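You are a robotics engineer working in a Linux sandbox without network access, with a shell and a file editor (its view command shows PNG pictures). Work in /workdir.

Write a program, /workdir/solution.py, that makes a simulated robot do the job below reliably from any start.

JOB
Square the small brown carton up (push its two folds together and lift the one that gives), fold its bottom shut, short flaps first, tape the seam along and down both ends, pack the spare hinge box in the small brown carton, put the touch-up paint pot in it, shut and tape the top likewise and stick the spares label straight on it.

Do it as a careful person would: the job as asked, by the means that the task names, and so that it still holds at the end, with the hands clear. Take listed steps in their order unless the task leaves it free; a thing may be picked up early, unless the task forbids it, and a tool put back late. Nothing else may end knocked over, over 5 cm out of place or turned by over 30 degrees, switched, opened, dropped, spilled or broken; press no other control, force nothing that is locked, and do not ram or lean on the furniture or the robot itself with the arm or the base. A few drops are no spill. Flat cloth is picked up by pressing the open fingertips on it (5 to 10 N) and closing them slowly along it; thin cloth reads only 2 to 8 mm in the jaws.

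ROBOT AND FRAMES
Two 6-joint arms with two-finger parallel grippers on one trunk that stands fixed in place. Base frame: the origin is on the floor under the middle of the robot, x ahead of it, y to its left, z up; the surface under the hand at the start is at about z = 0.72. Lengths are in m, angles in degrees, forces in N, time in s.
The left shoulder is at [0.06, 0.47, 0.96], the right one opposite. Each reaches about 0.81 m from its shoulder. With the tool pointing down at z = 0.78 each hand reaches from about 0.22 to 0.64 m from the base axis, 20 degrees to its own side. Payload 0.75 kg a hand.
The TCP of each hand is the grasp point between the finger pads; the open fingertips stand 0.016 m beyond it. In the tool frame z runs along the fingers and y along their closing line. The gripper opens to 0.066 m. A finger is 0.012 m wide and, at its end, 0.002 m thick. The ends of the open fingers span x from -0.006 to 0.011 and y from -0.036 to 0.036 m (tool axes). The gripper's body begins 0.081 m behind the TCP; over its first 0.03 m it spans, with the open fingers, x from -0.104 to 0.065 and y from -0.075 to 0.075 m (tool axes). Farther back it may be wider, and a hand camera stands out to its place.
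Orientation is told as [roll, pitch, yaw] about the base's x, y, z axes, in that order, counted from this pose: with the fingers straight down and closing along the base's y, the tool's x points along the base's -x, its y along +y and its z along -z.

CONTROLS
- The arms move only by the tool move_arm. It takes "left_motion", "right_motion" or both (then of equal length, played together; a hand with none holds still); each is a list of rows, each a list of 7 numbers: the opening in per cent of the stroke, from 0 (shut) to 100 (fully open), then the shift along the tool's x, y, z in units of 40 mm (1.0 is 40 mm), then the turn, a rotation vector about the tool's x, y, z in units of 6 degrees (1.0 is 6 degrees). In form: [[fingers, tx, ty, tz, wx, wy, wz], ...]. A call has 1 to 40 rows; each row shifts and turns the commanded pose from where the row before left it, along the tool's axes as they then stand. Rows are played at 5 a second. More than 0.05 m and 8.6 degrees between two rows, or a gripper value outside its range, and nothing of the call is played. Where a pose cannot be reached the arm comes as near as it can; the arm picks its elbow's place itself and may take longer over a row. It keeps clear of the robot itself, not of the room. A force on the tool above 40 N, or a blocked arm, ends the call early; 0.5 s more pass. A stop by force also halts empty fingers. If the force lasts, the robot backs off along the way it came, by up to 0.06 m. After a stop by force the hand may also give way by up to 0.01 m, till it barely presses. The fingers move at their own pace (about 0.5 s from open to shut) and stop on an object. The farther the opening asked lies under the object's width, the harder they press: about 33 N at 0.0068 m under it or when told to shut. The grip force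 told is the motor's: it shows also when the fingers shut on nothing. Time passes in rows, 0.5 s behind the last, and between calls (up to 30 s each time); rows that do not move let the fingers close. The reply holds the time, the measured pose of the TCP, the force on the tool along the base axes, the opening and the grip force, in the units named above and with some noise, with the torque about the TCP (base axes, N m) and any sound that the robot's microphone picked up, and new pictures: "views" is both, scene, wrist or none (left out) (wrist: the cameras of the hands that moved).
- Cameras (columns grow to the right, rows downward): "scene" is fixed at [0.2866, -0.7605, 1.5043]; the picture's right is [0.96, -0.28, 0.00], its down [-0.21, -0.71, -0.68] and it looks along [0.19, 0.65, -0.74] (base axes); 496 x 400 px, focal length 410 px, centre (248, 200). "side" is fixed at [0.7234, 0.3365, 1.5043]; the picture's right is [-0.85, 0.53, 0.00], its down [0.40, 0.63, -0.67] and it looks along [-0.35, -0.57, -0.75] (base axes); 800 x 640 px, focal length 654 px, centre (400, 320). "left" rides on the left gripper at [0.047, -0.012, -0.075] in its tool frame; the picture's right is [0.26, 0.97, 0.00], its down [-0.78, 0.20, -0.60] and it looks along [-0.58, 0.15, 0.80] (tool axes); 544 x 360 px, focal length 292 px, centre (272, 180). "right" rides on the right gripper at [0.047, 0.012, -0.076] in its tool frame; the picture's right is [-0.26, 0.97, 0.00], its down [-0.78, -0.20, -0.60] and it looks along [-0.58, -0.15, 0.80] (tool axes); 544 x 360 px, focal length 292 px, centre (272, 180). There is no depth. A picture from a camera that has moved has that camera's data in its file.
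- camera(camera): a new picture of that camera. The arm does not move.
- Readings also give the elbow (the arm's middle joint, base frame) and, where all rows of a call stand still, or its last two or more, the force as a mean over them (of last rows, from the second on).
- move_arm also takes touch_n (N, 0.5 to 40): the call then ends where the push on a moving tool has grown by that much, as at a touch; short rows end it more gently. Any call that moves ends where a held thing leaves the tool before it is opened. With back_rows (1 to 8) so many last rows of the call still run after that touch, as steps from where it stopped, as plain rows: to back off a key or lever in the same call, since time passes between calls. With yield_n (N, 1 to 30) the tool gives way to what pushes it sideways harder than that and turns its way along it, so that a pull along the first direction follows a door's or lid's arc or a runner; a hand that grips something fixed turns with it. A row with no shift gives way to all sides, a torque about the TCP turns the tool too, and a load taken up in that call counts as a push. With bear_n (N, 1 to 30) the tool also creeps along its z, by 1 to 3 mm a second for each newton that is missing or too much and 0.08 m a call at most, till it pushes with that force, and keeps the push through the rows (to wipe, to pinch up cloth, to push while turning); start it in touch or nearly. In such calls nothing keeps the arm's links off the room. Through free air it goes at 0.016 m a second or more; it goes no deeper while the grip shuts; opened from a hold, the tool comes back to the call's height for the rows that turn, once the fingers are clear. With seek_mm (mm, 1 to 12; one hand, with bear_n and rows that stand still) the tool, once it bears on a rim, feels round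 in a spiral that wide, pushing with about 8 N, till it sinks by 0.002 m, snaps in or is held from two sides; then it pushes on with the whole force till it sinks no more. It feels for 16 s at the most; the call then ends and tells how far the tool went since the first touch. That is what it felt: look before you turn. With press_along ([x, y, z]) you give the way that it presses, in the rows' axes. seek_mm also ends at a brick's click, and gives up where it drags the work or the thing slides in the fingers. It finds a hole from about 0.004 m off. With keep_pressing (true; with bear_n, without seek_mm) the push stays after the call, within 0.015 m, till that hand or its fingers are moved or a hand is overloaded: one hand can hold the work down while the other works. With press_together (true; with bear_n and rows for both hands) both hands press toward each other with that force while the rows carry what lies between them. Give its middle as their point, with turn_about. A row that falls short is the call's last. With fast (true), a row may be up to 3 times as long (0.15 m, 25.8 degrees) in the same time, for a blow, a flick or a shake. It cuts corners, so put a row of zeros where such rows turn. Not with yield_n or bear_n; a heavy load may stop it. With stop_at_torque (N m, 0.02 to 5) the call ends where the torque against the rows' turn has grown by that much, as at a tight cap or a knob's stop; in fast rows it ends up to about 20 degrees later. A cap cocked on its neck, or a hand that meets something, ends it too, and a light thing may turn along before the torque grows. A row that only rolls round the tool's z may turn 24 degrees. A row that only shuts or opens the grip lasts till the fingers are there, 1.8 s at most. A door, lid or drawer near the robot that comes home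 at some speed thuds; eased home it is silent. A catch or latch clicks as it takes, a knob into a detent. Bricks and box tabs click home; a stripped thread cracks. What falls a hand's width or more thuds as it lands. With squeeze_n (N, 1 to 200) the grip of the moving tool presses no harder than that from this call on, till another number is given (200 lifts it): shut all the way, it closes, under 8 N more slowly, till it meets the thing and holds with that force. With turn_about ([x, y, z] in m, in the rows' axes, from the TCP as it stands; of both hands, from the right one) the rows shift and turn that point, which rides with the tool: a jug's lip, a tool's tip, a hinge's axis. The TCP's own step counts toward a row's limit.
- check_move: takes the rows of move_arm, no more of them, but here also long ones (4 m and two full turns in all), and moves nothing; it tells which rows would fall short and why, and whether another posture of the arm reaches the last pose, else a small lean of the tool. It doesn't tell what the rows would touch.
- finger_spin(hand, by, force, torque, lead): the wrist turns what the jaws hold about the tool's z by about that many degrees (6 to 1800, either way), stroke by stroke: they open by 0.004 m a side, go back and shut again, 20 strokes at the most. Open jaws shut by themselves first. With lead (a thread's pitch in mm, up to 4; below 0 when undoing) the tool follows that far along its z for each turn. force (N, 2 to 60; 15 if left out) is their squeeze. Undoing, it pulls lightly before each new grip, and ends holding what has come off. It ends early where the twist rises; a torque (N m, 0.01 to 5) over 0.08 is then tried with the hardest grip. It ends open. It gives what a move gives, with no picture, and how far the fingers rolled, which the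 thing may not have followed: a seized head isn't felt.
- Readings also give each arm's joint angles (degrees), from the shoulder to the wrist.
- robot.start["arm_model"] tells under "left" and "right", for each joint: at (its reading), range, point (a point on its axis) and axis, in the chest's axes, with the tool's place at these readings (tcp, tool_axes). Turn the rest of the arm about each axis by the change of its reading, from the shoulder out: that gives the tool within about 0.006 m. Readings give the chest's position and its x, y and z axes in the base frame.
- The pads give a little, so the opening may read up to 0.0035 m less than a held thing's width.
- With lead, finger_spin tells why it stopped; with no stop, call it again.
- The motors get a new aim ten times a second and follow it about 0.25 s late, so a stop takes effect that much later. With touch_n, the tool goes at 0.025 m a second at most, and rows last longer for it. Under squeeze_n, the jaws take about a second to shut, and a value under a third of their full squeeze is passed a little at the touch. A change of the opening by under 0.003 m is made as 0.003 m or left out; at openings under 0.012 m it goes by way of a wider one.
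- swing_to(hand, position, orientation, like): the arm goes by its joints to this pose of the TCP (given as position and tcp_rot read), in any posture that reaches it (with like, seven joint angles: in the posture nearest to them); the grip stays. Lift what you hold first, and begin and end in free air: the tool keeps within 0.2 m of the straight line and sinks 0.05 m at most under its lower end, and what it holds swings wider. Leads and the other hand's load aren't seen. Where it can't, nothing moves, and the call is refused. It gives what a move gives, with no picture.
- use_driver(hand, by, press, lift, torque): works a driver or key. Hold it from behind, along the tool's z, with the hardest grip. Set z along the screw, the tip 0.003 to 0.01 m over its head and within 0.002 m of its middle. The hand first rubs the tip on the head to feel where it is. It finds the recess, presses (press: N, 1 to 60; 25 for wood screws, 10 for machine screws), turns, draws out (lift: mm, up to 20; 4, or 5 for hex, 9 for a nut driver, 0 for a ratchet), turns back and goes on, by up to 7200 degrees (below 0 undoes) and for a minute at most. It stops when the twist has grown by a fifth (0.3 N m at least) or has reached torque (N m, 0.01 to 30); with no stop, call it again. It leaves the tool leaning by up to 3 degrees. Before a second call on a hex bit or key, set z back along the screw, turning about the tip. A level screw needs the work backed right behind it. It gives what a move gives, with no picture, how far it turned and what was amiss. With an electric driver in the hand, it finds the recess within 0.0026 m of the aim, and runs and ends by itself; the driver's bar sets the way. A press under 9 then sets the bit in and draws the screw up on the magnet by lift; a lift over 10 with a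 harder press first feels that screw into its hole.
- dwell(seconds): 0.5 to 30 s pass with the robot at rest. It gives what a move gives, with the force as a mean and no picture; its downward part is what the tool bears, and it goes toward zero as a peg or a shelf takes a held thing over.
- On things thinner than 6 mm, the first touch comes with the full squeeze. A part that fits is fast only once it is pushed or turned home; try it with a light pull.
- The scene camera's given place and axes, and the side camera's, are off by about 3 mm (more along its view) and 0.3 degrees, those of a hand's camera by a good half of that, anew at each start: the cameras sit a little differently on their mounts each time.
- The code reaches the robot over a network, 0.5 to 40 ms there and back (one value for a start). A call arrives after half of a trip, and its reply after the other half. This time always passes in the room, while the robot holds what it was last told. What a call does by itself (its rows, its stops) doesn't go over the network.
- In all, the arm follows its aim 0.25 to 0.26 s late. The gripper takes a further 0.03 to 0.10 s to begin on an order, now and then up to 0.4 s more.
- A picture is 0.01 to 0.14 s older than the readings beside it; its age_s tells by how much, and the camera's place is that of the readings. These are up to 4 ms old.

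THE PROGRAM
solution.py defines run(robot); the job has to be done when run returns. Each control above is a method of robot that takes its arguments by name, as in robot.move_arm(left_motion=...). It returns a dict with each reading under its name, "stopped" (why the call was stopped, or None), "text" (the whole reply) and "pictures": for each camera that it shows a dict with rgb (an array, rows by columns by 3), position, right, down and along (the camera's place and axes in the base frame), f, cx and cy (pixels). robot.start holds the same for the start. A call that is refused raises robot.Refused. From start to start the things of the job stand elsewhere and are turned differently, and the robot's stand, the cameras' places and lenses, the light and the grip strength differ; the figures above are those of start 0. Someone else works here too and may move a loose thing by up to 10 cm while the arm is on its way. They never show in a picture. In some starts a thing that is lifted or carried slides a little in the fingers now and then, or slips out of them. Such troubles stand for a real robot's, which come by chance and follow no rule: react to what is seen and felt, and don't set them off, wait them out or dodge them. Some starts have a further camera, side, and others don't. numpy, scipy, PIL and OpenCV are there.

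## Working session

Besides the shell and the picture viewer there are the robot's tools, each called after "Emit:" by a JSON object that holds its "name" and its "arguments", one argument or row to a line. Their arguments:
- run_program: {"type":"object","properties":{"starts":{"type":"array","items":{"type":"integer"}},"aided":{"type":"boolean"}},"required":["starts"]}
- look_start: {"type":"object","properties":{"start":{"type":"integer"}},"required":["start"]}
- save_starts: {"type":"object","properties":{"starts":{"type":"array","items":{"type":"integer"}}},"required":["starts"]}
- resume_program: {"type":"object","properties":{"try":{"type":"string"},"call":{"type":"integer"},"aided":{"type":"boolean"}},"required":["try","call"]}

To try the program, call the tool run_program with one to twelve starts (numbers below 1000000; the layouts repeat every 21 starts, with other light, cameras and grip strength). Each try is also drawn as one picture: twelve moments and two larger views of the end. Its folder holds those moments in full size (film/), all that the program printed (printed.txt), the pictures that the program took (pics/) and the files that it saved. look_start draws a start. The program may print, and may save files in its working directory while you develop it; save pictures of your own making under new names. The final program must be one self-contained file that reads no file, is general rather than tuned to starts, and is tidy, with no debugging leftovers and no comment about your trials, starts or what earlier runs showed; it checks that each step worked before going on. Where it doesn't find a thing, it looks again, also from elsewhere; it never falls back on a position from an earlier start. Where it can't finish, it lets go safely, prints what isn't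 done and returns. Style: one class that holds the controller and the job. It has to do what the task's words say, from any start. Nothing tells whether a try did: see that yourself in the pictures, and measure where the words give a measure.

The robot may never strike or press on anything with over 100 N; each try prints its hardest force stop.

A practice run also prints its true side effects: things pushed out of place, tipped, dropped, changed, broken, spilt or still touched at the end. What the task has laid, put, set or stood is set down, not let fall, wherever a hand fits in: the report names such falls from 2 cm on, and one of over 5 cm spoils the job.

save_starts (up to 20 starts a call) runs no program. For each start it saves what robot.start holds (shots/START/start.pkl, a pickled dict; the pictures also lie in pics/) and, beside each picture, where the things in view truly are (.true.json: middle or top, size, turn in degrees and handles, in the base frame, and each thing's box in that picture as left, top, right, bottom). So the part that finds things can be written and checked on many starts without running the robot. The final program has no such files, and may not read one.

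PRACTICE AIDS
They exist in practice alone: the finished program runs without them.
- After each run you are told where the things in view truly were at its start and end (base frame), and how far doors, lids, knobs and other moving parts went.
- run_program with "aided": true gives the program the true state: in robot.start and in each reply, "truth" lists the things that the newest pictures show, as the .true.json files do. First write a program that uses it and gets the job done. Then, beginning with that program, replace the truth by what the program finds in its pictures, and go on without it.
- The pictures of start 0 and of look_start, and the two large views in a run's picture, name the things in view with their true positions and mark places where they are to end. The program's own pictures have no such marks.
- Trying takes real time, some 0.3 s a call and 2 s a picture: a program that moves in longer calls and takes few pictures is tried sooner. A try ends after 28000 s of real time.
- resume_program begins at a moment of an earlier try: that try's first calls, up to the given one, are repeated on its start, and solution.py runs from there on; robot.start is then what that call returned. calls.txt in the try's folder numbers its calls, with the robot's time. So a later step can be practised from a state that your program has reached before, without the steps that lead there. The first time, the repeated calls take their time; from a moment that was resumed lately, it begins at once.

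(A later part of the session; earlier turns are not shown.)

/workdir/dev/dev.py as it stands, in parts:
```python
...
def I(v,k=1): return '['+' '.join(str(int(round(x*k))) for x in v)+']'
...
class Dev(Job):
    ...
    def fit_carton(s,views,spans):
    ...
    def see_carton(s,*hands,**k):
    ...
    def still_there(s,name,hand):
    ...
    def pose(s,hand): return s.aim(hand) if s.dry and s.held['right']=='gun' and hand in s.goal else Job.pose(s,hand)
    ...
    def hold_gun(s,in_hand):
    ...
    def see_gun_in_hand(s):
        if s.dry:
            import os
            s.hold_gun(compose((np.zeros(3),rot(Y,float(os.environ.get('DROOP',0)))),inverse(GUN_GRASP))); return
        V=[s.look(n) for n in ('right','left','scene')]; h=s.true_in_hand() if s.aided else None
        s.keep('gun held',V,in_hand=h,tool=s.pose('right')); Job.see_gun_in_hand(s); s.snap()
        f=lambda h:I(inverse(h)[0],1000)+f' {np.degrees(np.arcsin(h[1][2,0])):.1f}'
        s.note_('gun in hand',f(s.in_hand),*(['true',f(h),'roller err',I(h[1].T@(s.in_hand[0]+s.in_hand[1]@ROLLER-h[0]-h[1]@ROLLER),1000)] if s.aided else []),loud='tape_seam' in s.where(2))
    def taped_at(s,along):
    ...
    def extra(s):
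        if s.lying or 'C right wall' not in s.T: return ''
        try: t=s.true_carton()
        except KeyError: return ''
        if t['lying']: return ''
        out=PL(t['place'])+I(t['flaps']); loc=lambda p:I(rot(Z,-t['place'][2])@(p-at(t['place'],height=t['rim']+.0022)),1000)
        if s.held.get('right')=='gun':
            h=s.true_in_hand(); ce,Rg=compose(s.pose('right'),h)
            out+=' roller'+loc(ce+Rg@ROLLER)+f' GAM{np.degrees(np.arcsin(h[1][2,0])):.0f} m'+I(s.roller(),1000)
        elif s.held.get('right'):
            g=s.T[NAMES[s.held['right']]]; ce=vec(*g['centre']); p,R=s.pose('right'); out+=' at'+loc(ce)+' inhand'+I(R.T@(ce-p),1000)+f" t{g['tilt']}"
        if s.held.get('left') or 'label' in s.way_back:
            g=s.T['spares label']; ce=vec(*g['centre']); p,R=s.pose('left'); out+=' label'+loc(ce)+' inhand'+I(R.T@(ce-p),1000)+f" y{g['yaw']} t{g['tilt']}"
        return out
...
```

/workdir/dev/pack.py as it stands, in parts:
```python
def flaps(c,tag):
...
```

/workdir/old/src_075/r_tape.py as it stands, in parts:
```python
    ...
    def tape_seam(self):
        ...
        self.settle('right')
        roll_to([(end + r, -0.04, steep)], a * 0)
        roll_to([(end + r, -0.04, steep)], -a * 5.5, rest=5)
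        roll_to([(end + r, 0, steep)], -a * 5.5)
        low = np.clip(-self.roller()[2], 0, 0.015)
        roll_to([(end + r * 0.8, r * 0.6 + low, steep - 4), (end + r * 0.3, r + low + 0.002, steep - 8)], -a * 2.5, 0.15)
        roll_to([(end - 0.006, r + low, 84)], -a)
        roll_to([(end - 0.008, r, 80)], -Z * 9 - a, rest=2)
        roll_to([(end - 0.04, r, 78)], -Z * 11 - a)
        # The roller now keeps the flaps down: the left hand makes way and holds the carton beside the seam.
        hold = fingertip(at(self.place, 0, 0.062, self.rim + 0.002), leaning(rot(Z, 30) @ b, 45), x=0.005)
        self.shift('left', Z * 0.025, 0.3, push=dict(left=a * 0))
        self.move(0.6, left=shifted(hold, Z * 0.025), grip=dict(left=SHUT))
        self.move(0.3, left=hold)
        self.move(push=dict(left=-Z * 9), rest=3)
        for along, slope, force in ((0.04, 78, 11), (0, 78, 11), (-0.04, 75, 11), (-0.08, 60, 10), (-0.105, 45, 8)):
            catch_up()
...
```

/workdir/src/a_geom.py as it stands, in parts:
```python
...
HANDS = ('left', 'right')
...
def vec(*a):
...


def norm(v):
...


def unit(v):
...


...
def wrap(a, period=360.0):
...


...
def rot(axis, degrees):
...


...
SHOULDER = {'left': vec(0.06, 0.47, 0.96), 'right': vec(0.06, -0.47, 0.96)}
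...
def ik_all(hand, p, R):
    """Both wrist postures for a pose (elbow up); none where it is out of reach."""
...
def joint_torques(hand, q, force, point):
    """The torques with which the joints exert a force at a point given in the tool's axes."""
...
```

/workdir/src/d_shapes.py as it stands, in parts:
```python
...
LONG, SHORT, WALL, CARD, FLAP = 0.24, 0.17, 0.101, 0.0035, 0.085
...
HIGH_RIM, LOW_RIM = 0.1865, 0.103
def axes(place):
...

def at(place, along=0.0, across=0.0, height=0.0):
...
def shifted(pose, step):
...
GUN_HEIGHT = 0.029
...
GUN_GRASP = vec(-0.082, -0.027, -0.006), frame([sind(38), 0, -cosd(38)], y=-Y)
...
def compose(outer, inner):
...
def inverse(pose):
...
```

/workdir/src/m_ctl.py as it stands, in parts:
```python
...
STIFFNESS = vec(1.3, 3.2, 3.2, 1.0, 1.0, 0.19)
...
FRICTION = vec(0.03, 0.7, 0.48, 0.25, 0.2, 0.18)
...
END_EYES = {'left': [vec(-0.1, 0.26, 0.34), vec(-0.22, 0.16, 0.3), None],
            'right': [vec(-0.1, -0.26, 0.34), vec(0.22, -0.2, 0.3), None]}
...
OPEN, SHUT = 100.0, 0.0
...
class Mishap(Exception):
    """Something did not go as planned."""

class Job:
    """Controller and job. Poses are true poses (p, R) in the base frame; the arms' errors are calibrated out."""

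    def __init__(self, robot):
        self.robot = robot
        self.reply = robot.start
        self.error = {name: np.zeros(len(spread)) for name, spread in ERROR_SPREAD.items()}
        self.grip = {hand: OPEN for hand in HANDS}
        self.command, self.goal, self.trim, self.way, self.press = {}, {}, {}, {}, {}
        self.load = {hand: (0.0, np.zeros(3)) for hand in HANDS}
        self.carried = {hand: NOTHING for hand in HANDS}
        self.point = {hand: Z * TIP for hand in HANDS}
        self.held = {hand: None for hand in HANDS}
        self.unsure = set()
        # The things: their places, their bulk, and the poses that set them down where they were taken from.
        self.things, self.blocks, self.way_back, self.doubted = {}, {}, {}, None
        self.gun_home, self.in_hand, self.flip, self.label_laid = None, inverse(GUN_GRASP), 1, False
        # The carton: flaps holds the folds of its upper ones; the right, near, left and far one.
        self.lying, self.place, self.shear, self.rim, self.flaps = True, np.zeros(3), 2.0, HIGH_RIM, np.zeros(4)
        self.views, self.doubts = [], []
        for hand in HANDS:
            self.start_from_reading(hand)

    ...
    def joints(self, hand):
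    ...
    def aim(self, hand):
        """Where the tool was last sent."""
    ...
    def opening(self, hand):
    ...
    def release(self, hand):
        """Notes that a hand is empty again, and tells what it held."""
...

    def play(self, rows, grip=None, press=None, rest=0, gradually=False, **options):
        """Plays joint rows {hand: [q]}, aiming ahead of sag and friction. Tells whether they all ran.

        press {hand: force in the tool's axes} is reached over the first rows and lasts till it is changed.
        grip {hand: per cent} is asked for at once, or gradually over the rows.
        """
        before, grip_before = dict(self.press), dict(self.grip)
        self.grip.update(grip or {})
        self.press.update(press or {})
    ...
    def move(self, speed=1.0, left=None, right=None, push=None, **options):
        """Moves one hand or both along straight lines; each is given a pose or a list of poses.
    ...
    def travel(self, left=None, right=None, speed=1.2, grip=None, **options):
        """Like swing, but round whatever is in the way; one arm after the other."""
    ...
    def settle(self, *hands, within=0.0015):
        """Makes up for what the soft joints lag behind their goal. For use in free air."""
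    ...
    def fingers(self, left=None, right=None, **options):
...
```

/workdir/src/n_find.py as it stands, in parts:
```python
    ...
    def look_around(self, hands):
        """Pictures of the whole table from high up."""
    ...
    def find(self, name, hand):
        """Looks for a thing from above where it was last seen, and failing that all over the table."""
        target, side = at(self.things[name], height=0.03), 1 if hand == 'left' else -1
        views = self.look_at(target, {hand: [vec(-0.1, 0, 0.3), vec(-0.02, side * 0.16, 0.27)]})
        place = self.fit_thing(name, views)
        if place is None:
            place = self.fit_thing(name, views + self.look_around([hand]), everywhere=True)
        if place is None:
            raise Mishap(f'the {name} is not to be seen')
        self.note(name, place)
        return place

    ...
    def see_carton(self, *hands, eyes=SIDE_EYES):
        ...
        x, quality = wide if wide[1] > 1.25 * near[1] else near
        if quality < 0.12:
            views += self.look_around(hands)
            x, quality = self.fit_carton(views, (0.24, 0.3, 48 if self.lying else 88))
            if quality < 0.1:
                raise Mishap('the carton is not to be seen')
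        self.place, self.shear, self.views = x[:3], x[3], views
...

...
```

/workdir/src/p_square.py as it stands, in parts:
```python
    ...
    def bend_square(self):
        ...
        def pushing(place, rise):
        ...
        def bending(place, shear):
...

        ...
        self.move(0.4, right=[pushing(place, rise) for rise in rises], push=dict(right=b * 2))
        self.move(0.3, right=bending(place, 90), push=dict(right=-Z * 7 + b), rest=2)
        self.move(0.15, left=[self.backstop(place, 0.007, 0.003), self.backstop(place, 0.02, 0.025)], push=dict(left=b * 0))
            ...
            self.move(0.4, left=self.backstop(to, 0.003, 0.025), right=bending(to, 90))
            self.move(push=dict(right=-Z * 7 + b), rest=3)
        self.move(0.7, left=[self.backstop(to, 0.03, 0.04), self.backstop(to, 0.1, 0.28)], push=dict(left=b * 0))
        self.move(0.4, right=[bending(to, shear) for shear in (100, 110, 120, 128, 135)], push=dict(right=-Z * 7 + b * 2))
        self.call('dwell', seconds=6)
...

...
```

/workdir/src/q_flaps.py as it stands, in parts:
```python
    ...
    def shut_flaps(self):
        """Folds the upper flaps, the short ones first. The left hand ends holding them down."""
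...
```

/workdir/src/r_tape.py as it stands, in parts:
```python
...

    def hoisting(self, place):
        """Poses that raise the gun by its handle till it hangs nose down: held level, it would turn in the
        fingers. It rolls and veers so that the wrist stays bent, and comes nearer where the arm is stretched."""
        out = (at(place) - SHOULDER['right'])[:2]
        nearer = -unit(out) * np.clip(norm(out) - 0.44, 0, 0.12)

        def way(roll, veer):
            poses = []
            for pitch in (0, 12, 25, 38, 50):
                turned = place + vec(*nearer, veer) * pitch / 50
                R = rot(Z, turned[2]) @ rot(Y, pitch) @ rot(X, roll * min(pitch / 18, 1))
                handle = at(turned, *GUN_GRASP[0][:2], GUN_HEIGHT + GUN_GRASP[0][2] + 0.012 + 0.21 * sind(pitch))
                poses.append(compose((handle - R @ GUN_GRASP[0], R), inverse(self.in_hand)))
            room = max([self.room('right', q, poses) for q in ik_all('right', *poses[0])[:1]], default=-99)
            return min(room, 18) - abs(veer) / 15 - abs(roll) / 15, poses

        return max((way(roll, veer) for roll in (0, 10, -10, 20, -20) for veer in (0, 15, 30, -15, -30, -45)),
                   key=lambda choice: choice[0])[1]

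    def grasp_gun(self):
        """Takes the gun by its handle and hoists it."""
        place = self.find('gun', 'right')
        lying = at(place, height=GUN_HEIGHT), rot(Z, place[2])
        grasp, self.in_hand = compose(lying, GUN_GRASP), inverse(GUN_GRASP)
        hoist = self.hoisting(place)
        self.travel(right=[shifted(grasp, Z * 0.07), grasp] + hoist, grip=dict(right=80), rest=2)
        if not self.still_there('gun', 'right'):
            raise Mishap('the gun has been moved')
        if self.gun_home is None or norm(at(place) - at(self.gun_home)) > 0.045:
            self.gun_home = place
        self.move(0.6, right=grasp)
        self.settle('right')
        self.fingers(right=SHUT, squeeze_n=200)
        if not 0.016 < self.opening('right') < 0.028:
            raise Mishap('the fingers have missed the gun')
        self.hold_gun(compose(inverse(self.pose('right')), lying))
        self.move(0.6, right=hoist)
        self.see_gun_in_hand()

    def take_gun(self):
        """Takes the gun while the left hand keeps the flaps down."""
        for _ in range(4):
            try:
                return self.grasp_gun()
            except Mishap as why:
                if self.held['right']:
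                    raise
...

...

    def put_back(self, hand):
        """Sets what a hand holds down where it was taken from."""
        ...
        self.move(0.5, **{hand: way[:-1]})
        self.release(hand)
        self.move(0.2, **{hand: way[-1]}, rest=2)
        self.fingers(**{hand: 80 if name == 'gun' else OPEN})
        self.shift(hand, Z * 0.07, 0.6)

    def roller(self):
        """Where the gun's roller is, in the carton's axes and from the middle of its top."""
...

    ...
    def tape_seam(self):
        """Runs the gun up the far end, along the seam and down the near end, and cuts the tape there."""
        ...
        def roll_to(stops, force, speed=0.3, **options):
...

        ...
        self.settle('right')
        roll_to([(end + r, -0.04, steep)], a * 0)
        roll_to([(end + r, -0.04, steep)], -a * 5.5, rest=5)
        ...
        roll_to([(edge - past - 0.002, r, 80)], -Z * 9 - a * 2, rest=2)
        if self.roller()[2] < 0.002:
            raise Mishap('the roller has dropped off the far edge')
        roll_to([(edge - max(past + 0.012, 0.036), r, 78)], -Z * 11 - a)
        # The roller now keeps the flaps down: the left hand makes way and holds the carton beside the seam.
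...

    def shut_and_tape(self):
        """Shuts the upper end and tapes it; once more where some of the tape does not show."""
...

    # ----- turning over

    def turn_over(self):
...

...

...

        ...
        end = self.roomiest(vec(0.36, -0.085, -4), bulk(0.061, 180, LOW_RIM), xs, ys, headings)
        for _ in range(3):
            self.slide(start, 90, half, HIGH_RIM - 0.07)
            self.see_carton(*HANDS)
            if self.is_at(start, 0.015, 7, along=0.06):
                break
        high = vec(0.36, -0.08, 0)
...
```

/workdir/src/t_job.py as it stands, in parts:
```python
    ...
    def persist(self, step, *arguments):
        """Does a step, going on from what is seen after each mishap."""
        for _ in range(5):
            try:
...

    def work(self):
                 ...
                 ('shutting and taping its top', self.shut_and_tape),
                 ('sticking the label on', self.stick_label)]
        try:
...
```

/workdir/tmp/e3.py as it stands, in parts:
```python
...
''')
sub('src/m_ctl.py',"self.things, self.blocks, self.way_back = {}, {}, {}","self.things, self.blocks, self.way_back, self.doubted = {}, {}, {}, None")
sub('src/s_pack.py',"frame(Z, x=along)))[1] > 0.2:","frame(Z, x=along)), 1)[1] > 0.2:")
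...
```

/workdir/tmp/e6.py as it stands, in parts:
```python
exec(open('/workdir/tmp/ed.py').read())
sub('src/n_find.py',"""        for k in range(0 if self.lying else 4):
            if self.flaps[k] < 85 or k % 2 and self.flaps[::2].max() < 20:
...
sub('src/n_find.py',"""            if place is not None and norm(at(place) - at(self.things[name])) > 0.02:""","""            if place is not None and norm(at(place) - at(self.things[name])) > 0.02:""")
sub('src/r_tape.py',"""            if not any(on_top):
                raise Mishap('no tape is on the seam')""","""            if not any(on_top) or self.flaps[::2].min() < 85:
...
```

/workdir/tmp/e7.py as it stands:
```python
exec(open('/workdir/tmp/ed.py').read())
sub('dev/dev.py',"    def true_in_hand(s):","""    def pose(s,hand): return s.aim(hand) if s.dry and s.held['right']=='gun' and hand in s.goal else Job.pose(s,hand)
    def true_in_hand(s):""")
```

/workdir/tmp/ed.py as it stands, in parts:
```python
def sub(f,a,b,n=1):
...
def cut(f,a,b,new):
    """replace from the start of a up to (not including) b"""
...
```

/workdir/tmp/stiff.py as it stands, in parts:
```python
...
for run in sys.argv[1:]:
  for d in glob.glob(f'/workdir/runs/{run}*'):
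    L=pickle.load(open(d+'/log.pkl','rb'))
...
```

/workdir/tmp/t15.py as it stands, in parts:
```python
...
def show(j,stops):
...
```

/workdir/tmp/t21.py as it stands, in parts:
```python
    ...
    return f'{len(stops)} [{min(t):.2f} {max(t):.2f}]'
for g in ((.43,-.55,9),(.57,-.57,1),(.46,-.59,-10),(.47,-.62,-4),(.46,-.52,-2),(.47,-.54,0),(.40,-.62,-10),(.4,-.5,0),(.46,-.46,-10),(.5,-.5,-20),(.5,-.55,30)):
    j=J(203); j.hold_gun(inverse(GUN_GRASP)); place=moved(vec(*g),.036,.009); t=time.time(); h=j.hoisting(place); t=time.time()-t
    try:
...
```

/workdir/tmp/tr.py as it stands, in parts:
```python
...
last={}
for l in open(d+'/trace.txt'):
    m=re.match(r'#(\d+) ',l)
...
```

```bash
cd /workdir && cat > tmp/e8.py <<'E'
exec(open('/workdir/tmp/ed.py').read())
cut('src/r_tape.py',"    def hoisting","    def take_gun",'''    def hoisting(self, place):
        """Poses that lift the gun from its place, nearly level. It sinks in the fingers till its handle meets the
        gripper's body. It rolls and veers so that the wrist stays bent, and comes nearer where the arm is stretched."""
        out = (at(place) - SHOULDER['right'])[:2]
        nearer = -unit(out) * np.clip(norm(out) - 0.44, 0, 0.12)

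        def way(roll, veer):
            poses = []
            for height, share in ((0.012, 0), (0.05, 0.2), (0.09, 0.6), (0.14, 0.9), (0.2, 1)):
                turned = place + vec(*nearer, veer) * share
                R = rot(Z, turned[2]) @ rot(Y, 10 * share) @ rot(X, roll * share)
                poses.append((at(turned, *GUN_GRASP[0][:2], GUN_HEIGHT + GUN_GRASP[0][2] + height), R @ GUN_GRASP[1]))
            room = max([self.room('right', q, poses) for q in ik_all('right', *poses[0])[:1]], default=-99)
            return min(room, 18) - abs(veer) / 15 - abs(roll) / 8, poses

        return max((way(roll, veer) for roll in (0, 10, -10, 20, -20) for veer in (0, 15, 30, -15, -30, -45)),
                   key=lambda choice: choice[0])[1]

    def grasp_gun(self):
        """Takes the gun by its handle and hoists it."""
        place = self.find('gun', 'right')
        lying = at(place, height=GUN_HEIGHT), rot(Z, place[2])
        grasp, hoist = compose(lying, GUN_GRASP), self.hoisting(place)
        self.travel(right=[shifted(grasp, Z * 0.07), grasp] + hoist, grip=dict(right=80), rest=2)
        if not self.still_there('gun', 'right'):
            raise Mishap('the gun has been moved')
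        if not self.gun_astray and (self.gun_home is None or norm(at(place) - at(self.gun_home)) > 0.03):
            self.gun_home = place
        self.move(0.6, right=grasp)
        self.settle('right')
        self.gun_astray = True
        self.fingers(right=SHUT, squeeze_n=200)
        if not 0.016 < self.opening('right') < 0.028:
            raise Mishap('the fingers have missed the gun')
        self.hold_gun(compose(inverse(self.pose('right')), lying))
        self.move(0.6, right=hoist)
        self.see_gun_in_hand()

''')
sub('src/m_ctl.py',"self.gun_home, self.in_hand, self.flip, self.label_laid = None, inverse(GUN_GRASP), 1, False","self.gun_home, self.gun_astray, self.in_hand, self.passes = None, False, inverse(GUN_GRASP), 0\n        self.flip, self.label_laid = 1, False")
sub('src/r_tape.py',"""        self.release(hand)
        self.move(0.2, **{hand: way[-1]}, rest=2)""","""        self.release(hand)
        self.gun_astray &= name != 'gun'
        self.move(0.2, **{hand: way[-1]}, rest=2)""")
sub('src/r_tape.py',"    def roller(self):",'''    def tidy_gun(self):
        """Takes a gun that has slipped out of the fingers back to its place."""
        if self.gun_astray:
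            off = self.find('gun', 'right') - self.gun_home
            if norm(off[:2]) > 0.025 or abs(wrap(off[2])) > 12:
                self.grasp_gun()
                self.put_back('right')

    def roller(self):''')
cut('src/r_tape.py',"        roll_to([(end + r, -0.04, steep)], a * 0)","        if self.roller()[2] < 0.002:",'''        self.move(push=dict(left=-Z * 10), rest=1)
        roll_to([(end + r, -0.04, steep)], a * 0)
        # The tape takes only under a firm push, and the soft arm gives back some of what it is told.
        force = 6.0
        for _ in range(4):
            roll_to([(end + r, -0.04, steep)], -a * force, rest=3)
            lack = 6 - self.pushing('right', -a)
            if lack < 0.4:
                break
            force = min(force + 1.2 * lack, 11)
        roll_to([(end + r, -0.002, steep)], -a * force)
        low = np.clip(-self.roller()[2], 0, 0.015)
        if low > 0.005:
            roll_to([(end + r, low - 0.002, steep)], -a * force)
        along = end + r * 0.3
        roll_to([(end + r * 0.8, r * 0.6 + low, steep - 4), (along, r + low + 0.004, steep - 8)], -a * 2.5, 0.15)
        # The tape drags on the roller, which has to be past the edge before it presses.
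        for _ in range(6):
            if self.roller()[0] > end - 0.011:
                along, low = along - 0.006, low + np.clip(r + 0.003 - self.roller()[2], 0, 0.004)
                roll_to([(along, r + low + 0.004, steep - 10)], -a * 2.5)
        roll_to([(along - 0.005, r, 84)], -Z * 9 - a * 2.5, rest=2)
''')
sub('src/r_tape.py',"roll_to([(edge - max(past + 0.012, 0.036), r, 78)], -Z * 11 - a)","roll_to([(end - 0.04, r, 78)], -Z * 11 - a)")
cut('src/r_tape.py',"    def shut_and_tape","    # ----- turning over",'''    def is_taped(self):
        """Looks whether the tape shows all along the seam and on both ends."""
        self.see_carton(*HANDS, eyes=END_EYES)
        shows = [self.taped_at(along) for along in (-LONG, -0.1, -0.05, 0, 0.05, 0.1, LONG)]
        if self.passes < 3 or self.flaps[::2].min() < 85 or not any(shows[1:-1]):
            return all(shows) and self.flaps[::2].min() > 85
        if not all(shows):
            self.doubts.append(f'the tape on the {"bottom" if self.rim == HIGH_RIM else "top"} does not show all along')
        return True

    def shut_and_tape(self):
        """Shuts the upper end and tapes it; again where some of the tape does not show."""
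        while not (self.passes and self.is_taped()):
            if self.passes > 3:
                raise Mishap('no tape holds the flaps')
            self.shut_flaps()
            self.take_gun()
            self.passes += 1
            self.tape_seam()
            self.put_back('right')
        self.passes = 0

''')
sub('src/t_job.py',"""('sticking the label on', self.stick_label)]""","""('sticking the label on', self.stick_label),
                 ('putting the tape gun back', self.tidy_gun)]""")
sub('src/t_job.py',"for _ in range(5):","for _ in range(4):")
sub('src/r_tape.py',"""        for _ in range(4):
            try:
                return self.grasp_gun()
            except Mishap as why:
                if self.held['right']:""","""        for _ in range(3):
            try:
                return self.grasp_gun()
            except Mishap as why:
                if self.held['right'] or isinstance(why, Unseen):""")
sub('src/m_ctl.py',"class Job:",'class Unseen(Mishap):\n    """A thing is nowhere to be seen."""\n\n\nclass Job:')
sub('src/n_find.py',"raise Mishap(f'the {name} is not to be seen')","raise Unseen(f'the {name} is not to be seen')")
sub('src/m_ctl.py',"    def play(self",'''    def pushing(self, hand, direction):
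        """How hard a hand pushes in a direction: what it was told, less what its joints have spent by running past
        their goal. The joints with the least friction count most."""
        levers = joint_torques(hand, self.goal[hand], direction, self.point[hand])
        weights = levers / (STIFFNESS * (FRICTION + 0.05)) ** 2
        spent = STIFFNESS * (self.joints(hand) - self.goal[hand])
        return direction @ self.aim(hand)[1] @ self.press[hand] - weights @ spent / (weights @ levers)

    def play(self''')
sub('src/p_square.py',"self.move(0.3, right=bending(place, 90), push=dict(right=-Z * 7 + b), rest=2)","self.move(0.3, right=bending(place, 92), push=dict(right=-Z * 13 + b), rest=3)")
sub('src/p_square.py',"            self.move(push=dict(right=-Z * 7 + b), rest=3)","            self.move(0.2, right=bending(to, 92), push=dict(right=-Z * 13 + b), rest=4)")
sub('src/p_square.py',"        self.move(0.4, right=[bending(to, shear) for shear in (100, 110, 120, 128, 135)], push=dict(right=-Z * 7 + b * 2))",
"""        self.move(0.4, right=[bending(to, shear) for shear in (100, 110)], push=dict(right=-Z * 13 + b * 2))
        self.move(0.4, right=[bending(to, shear) for shear in (120, 128, 135)], push=dict(right=-Z * 7 + b * 2))""")
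sub('src/n_find.py',"""        if quality < 0.12:
            views += self.look_around(hands)
            x, quality = self.fit_carton(views, (0.24, 0.3, 48 if self.lying else 88))
            if quality < 0.1:
                raise Mishap('the carton is not to be seen')""","""        if quality < (0.22 if self.lying else 0.15):
            views += self.look_around(hands)
            x, quality = self.fit_carton(views, (0.24, 0.3, 48 if self.lying else 88))
            if quality < 0.1:
                raise Unseen('the carton is not to be seen')""")
sub('dev/dev.py',"m'+I(s.roller(),1000)","m'+I(s.roller(),1000)+f\" F{s.pushing('right',-axes(s.place)[0]):.1f}\"")
E
python3 tmp/e8.py
cat > tmp/tp.py <<'E'
#!/usr/bin/env python3
"""tp.py runs : roller path of every tape pass (far end, snaps, near end)"""
import sys,re,glob
for run in sys.argv[1:]:
  for d in sorted(glob.glob(f'/workdir/runs/{run}*')):
    out=None; C=None
    for l in open(d+'/trace.txt'):
        if 'tape_seam' in l:
            if out is None: out=[d.split('/')[-1][4:],l.split()[0]]; C=None; h=''; g=''
            if 'heard' in l: h=l.split('heard:')[1].strip().replace('rip','r').replace('snap','SNAP').replace(', ','+')
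            m=re.search(r'(\[\d+ -?\d+ -?\d+\])\[[^]]*\] roller\[(.*?)\] GAM(\d+) m\[(.*?)\] F(\S+)',l)
            if m:
                c=[int(x) for x in m[1][1:-1].split()]; x,y,z=map(int,m[2].split()); g=m[3]
                if C is None or max(abs(a-b) for a,b in zip(c,C))>4: out.append('C'+m[1]); C=c
                if ' R[' in l and z<25 and abs(x)<150:
                    out.append((f'{x},{z}/{m[5]}' if abs(x)>90 else f'y{y}')+h)
                h=''
        elif out and ('put_back' in l or 'RECOV' in l): print(*out,'G'+g); out=None
    if out: print(*out)
E
sed -i 's/for g in ((.43/for g in ((.43/' tmp/t21.py; sed -i "s/j.hold_gun(inverse(GUN_GRASP)); place/j.hold_gun(compose((np.zeros(3),rot(Y,-14)),inverse(GUN_GRASP))); place/" tmp/t21.py; python3 tmp/t21.py
```

```text
(0.43, -0.55, 9) 0.3s [-32 25 144 128 31 18] 23 [-27 -11 130 26 41 130] 0.30 3 [0.03 0.29] [-27 -11 130 26 41 130] 3 [-0.04 0.29]
(0.57, -0.57, 1) 0.3s [-20 34 117 120 15 46] 17 [-29 -3 121 29 45 121] 0.30 3 [0.03 0.29] [-29 -3 121 29 45 121] 3 [-0.04 0.29]
(0.46, -0.59, -10) 0.3s [-26 25 141 158 26 11] 16 [-32 -5 124 26 42 130] 0.30 3 [0.03 0.29] [-32 -5 124 26 42 130] 3 [-0.04 0.29]
(0.47, -0.62, -4) 0.3s [-34 28 134 132 24 25] 18 [-32 -7 126 22 39 141] 0.30 3 [0.03 0.29] [-32 -7 126 22 39 141] 3 [-0.04 0.29]
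(0.46, -0.52, -2) 0.4s [-16 25 144 163 28 8] 12 [-22 -6 125 25 41 132] 0.30 3 [0.03 0.29] [-22 -6 125 25 41 132] 3 [-0.04 0.29]
(0.47, -0.54, 0) 0.3s [-21 26 140 151 26 14] 19 [-26 -4 122 27 44 125] 0.30 3 [0.03 0.29] [-26 -4 122 27 44 125] 3 [-0.04 0.29]
(0.4, -0.62, -10) 0.3s [-40 24 148 145 31 10] 17 [-36 -14 133 20 38 144] 0.30 3 [0.03 0.29] [-36 -14 133 20 38 144] 3 [-0.04 0.29]
(0.4, -0.5, 0) 0.3s [-16 23 156 165 37 3] 10 [-14 -22 140 12 36 161] 0.30 3 [0.03 0.29] [-14 -22 140 12 36 161] 3 [-0.05 0.29]
(0.46, -0.46, -10) 0.3s [5 24 146 -159 29 -3] 16 [12 -9 128 -25 42 -123] 0.30 2 [0.03 0.29] [12 -9 128 -25 42 -123] 3 [-0.04 0.29]
(0.5, -0.5, -20) 0.3s [2 27 136 -143 24 -14] 19 [9 -7 126 -27 45 -116] 0.30 2 [0.03 0.29] [9 -7 126 -27 45 -116] 3 [-0.04 0.29]
(0.5, -0.55, 30) 0.2s [-31 33 119 80 34 51] 36 [-29 3 115 31 53 107] 0.30 3 [0.03 0.29] [-29 3 115 31 53 107] 3 [-0.04 0.29]
```

```bash
cd /workdir && wc -l src/*.py dev/*.py && cat dryall.sh
```

```text
   175 src/a_geom.py
    75 src/b_cam.py
    42 src/c_body.py
   142 src/d_shapes.py
   250 src/e_fit.py
   445 src/m_ctl.py
   165 src/n_find.py
   245 src/p_square.py
   155 src/q_flaps.py
   231 src/r_tape.py
   143 src/s_pack.py
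    70 src/t_job.py
    47 dev/car.py
   162 dev/dev.py
    32 dev/flip.py
     5 dev/fold.py
    48 dev/gun.py
    43 dev/label.py
    71 dev/lf.py
    22 dev/pack.py
    26 dev/sf.py
    34 dev/sq.py
    45 dev/tape.py
    22 dev/vis0.py
     8 dev/x.py
     2 dev/x2.py
  2705 total
#!/bin/bash
cd /workdir; seq 0 19 | xargs -P2 -I{} sh -c './dry.py {} | grep "ERR\|WARN\|RECOV\|Giving\|again" | cut -c1-260 | sed "s/^/{}: /"'
```

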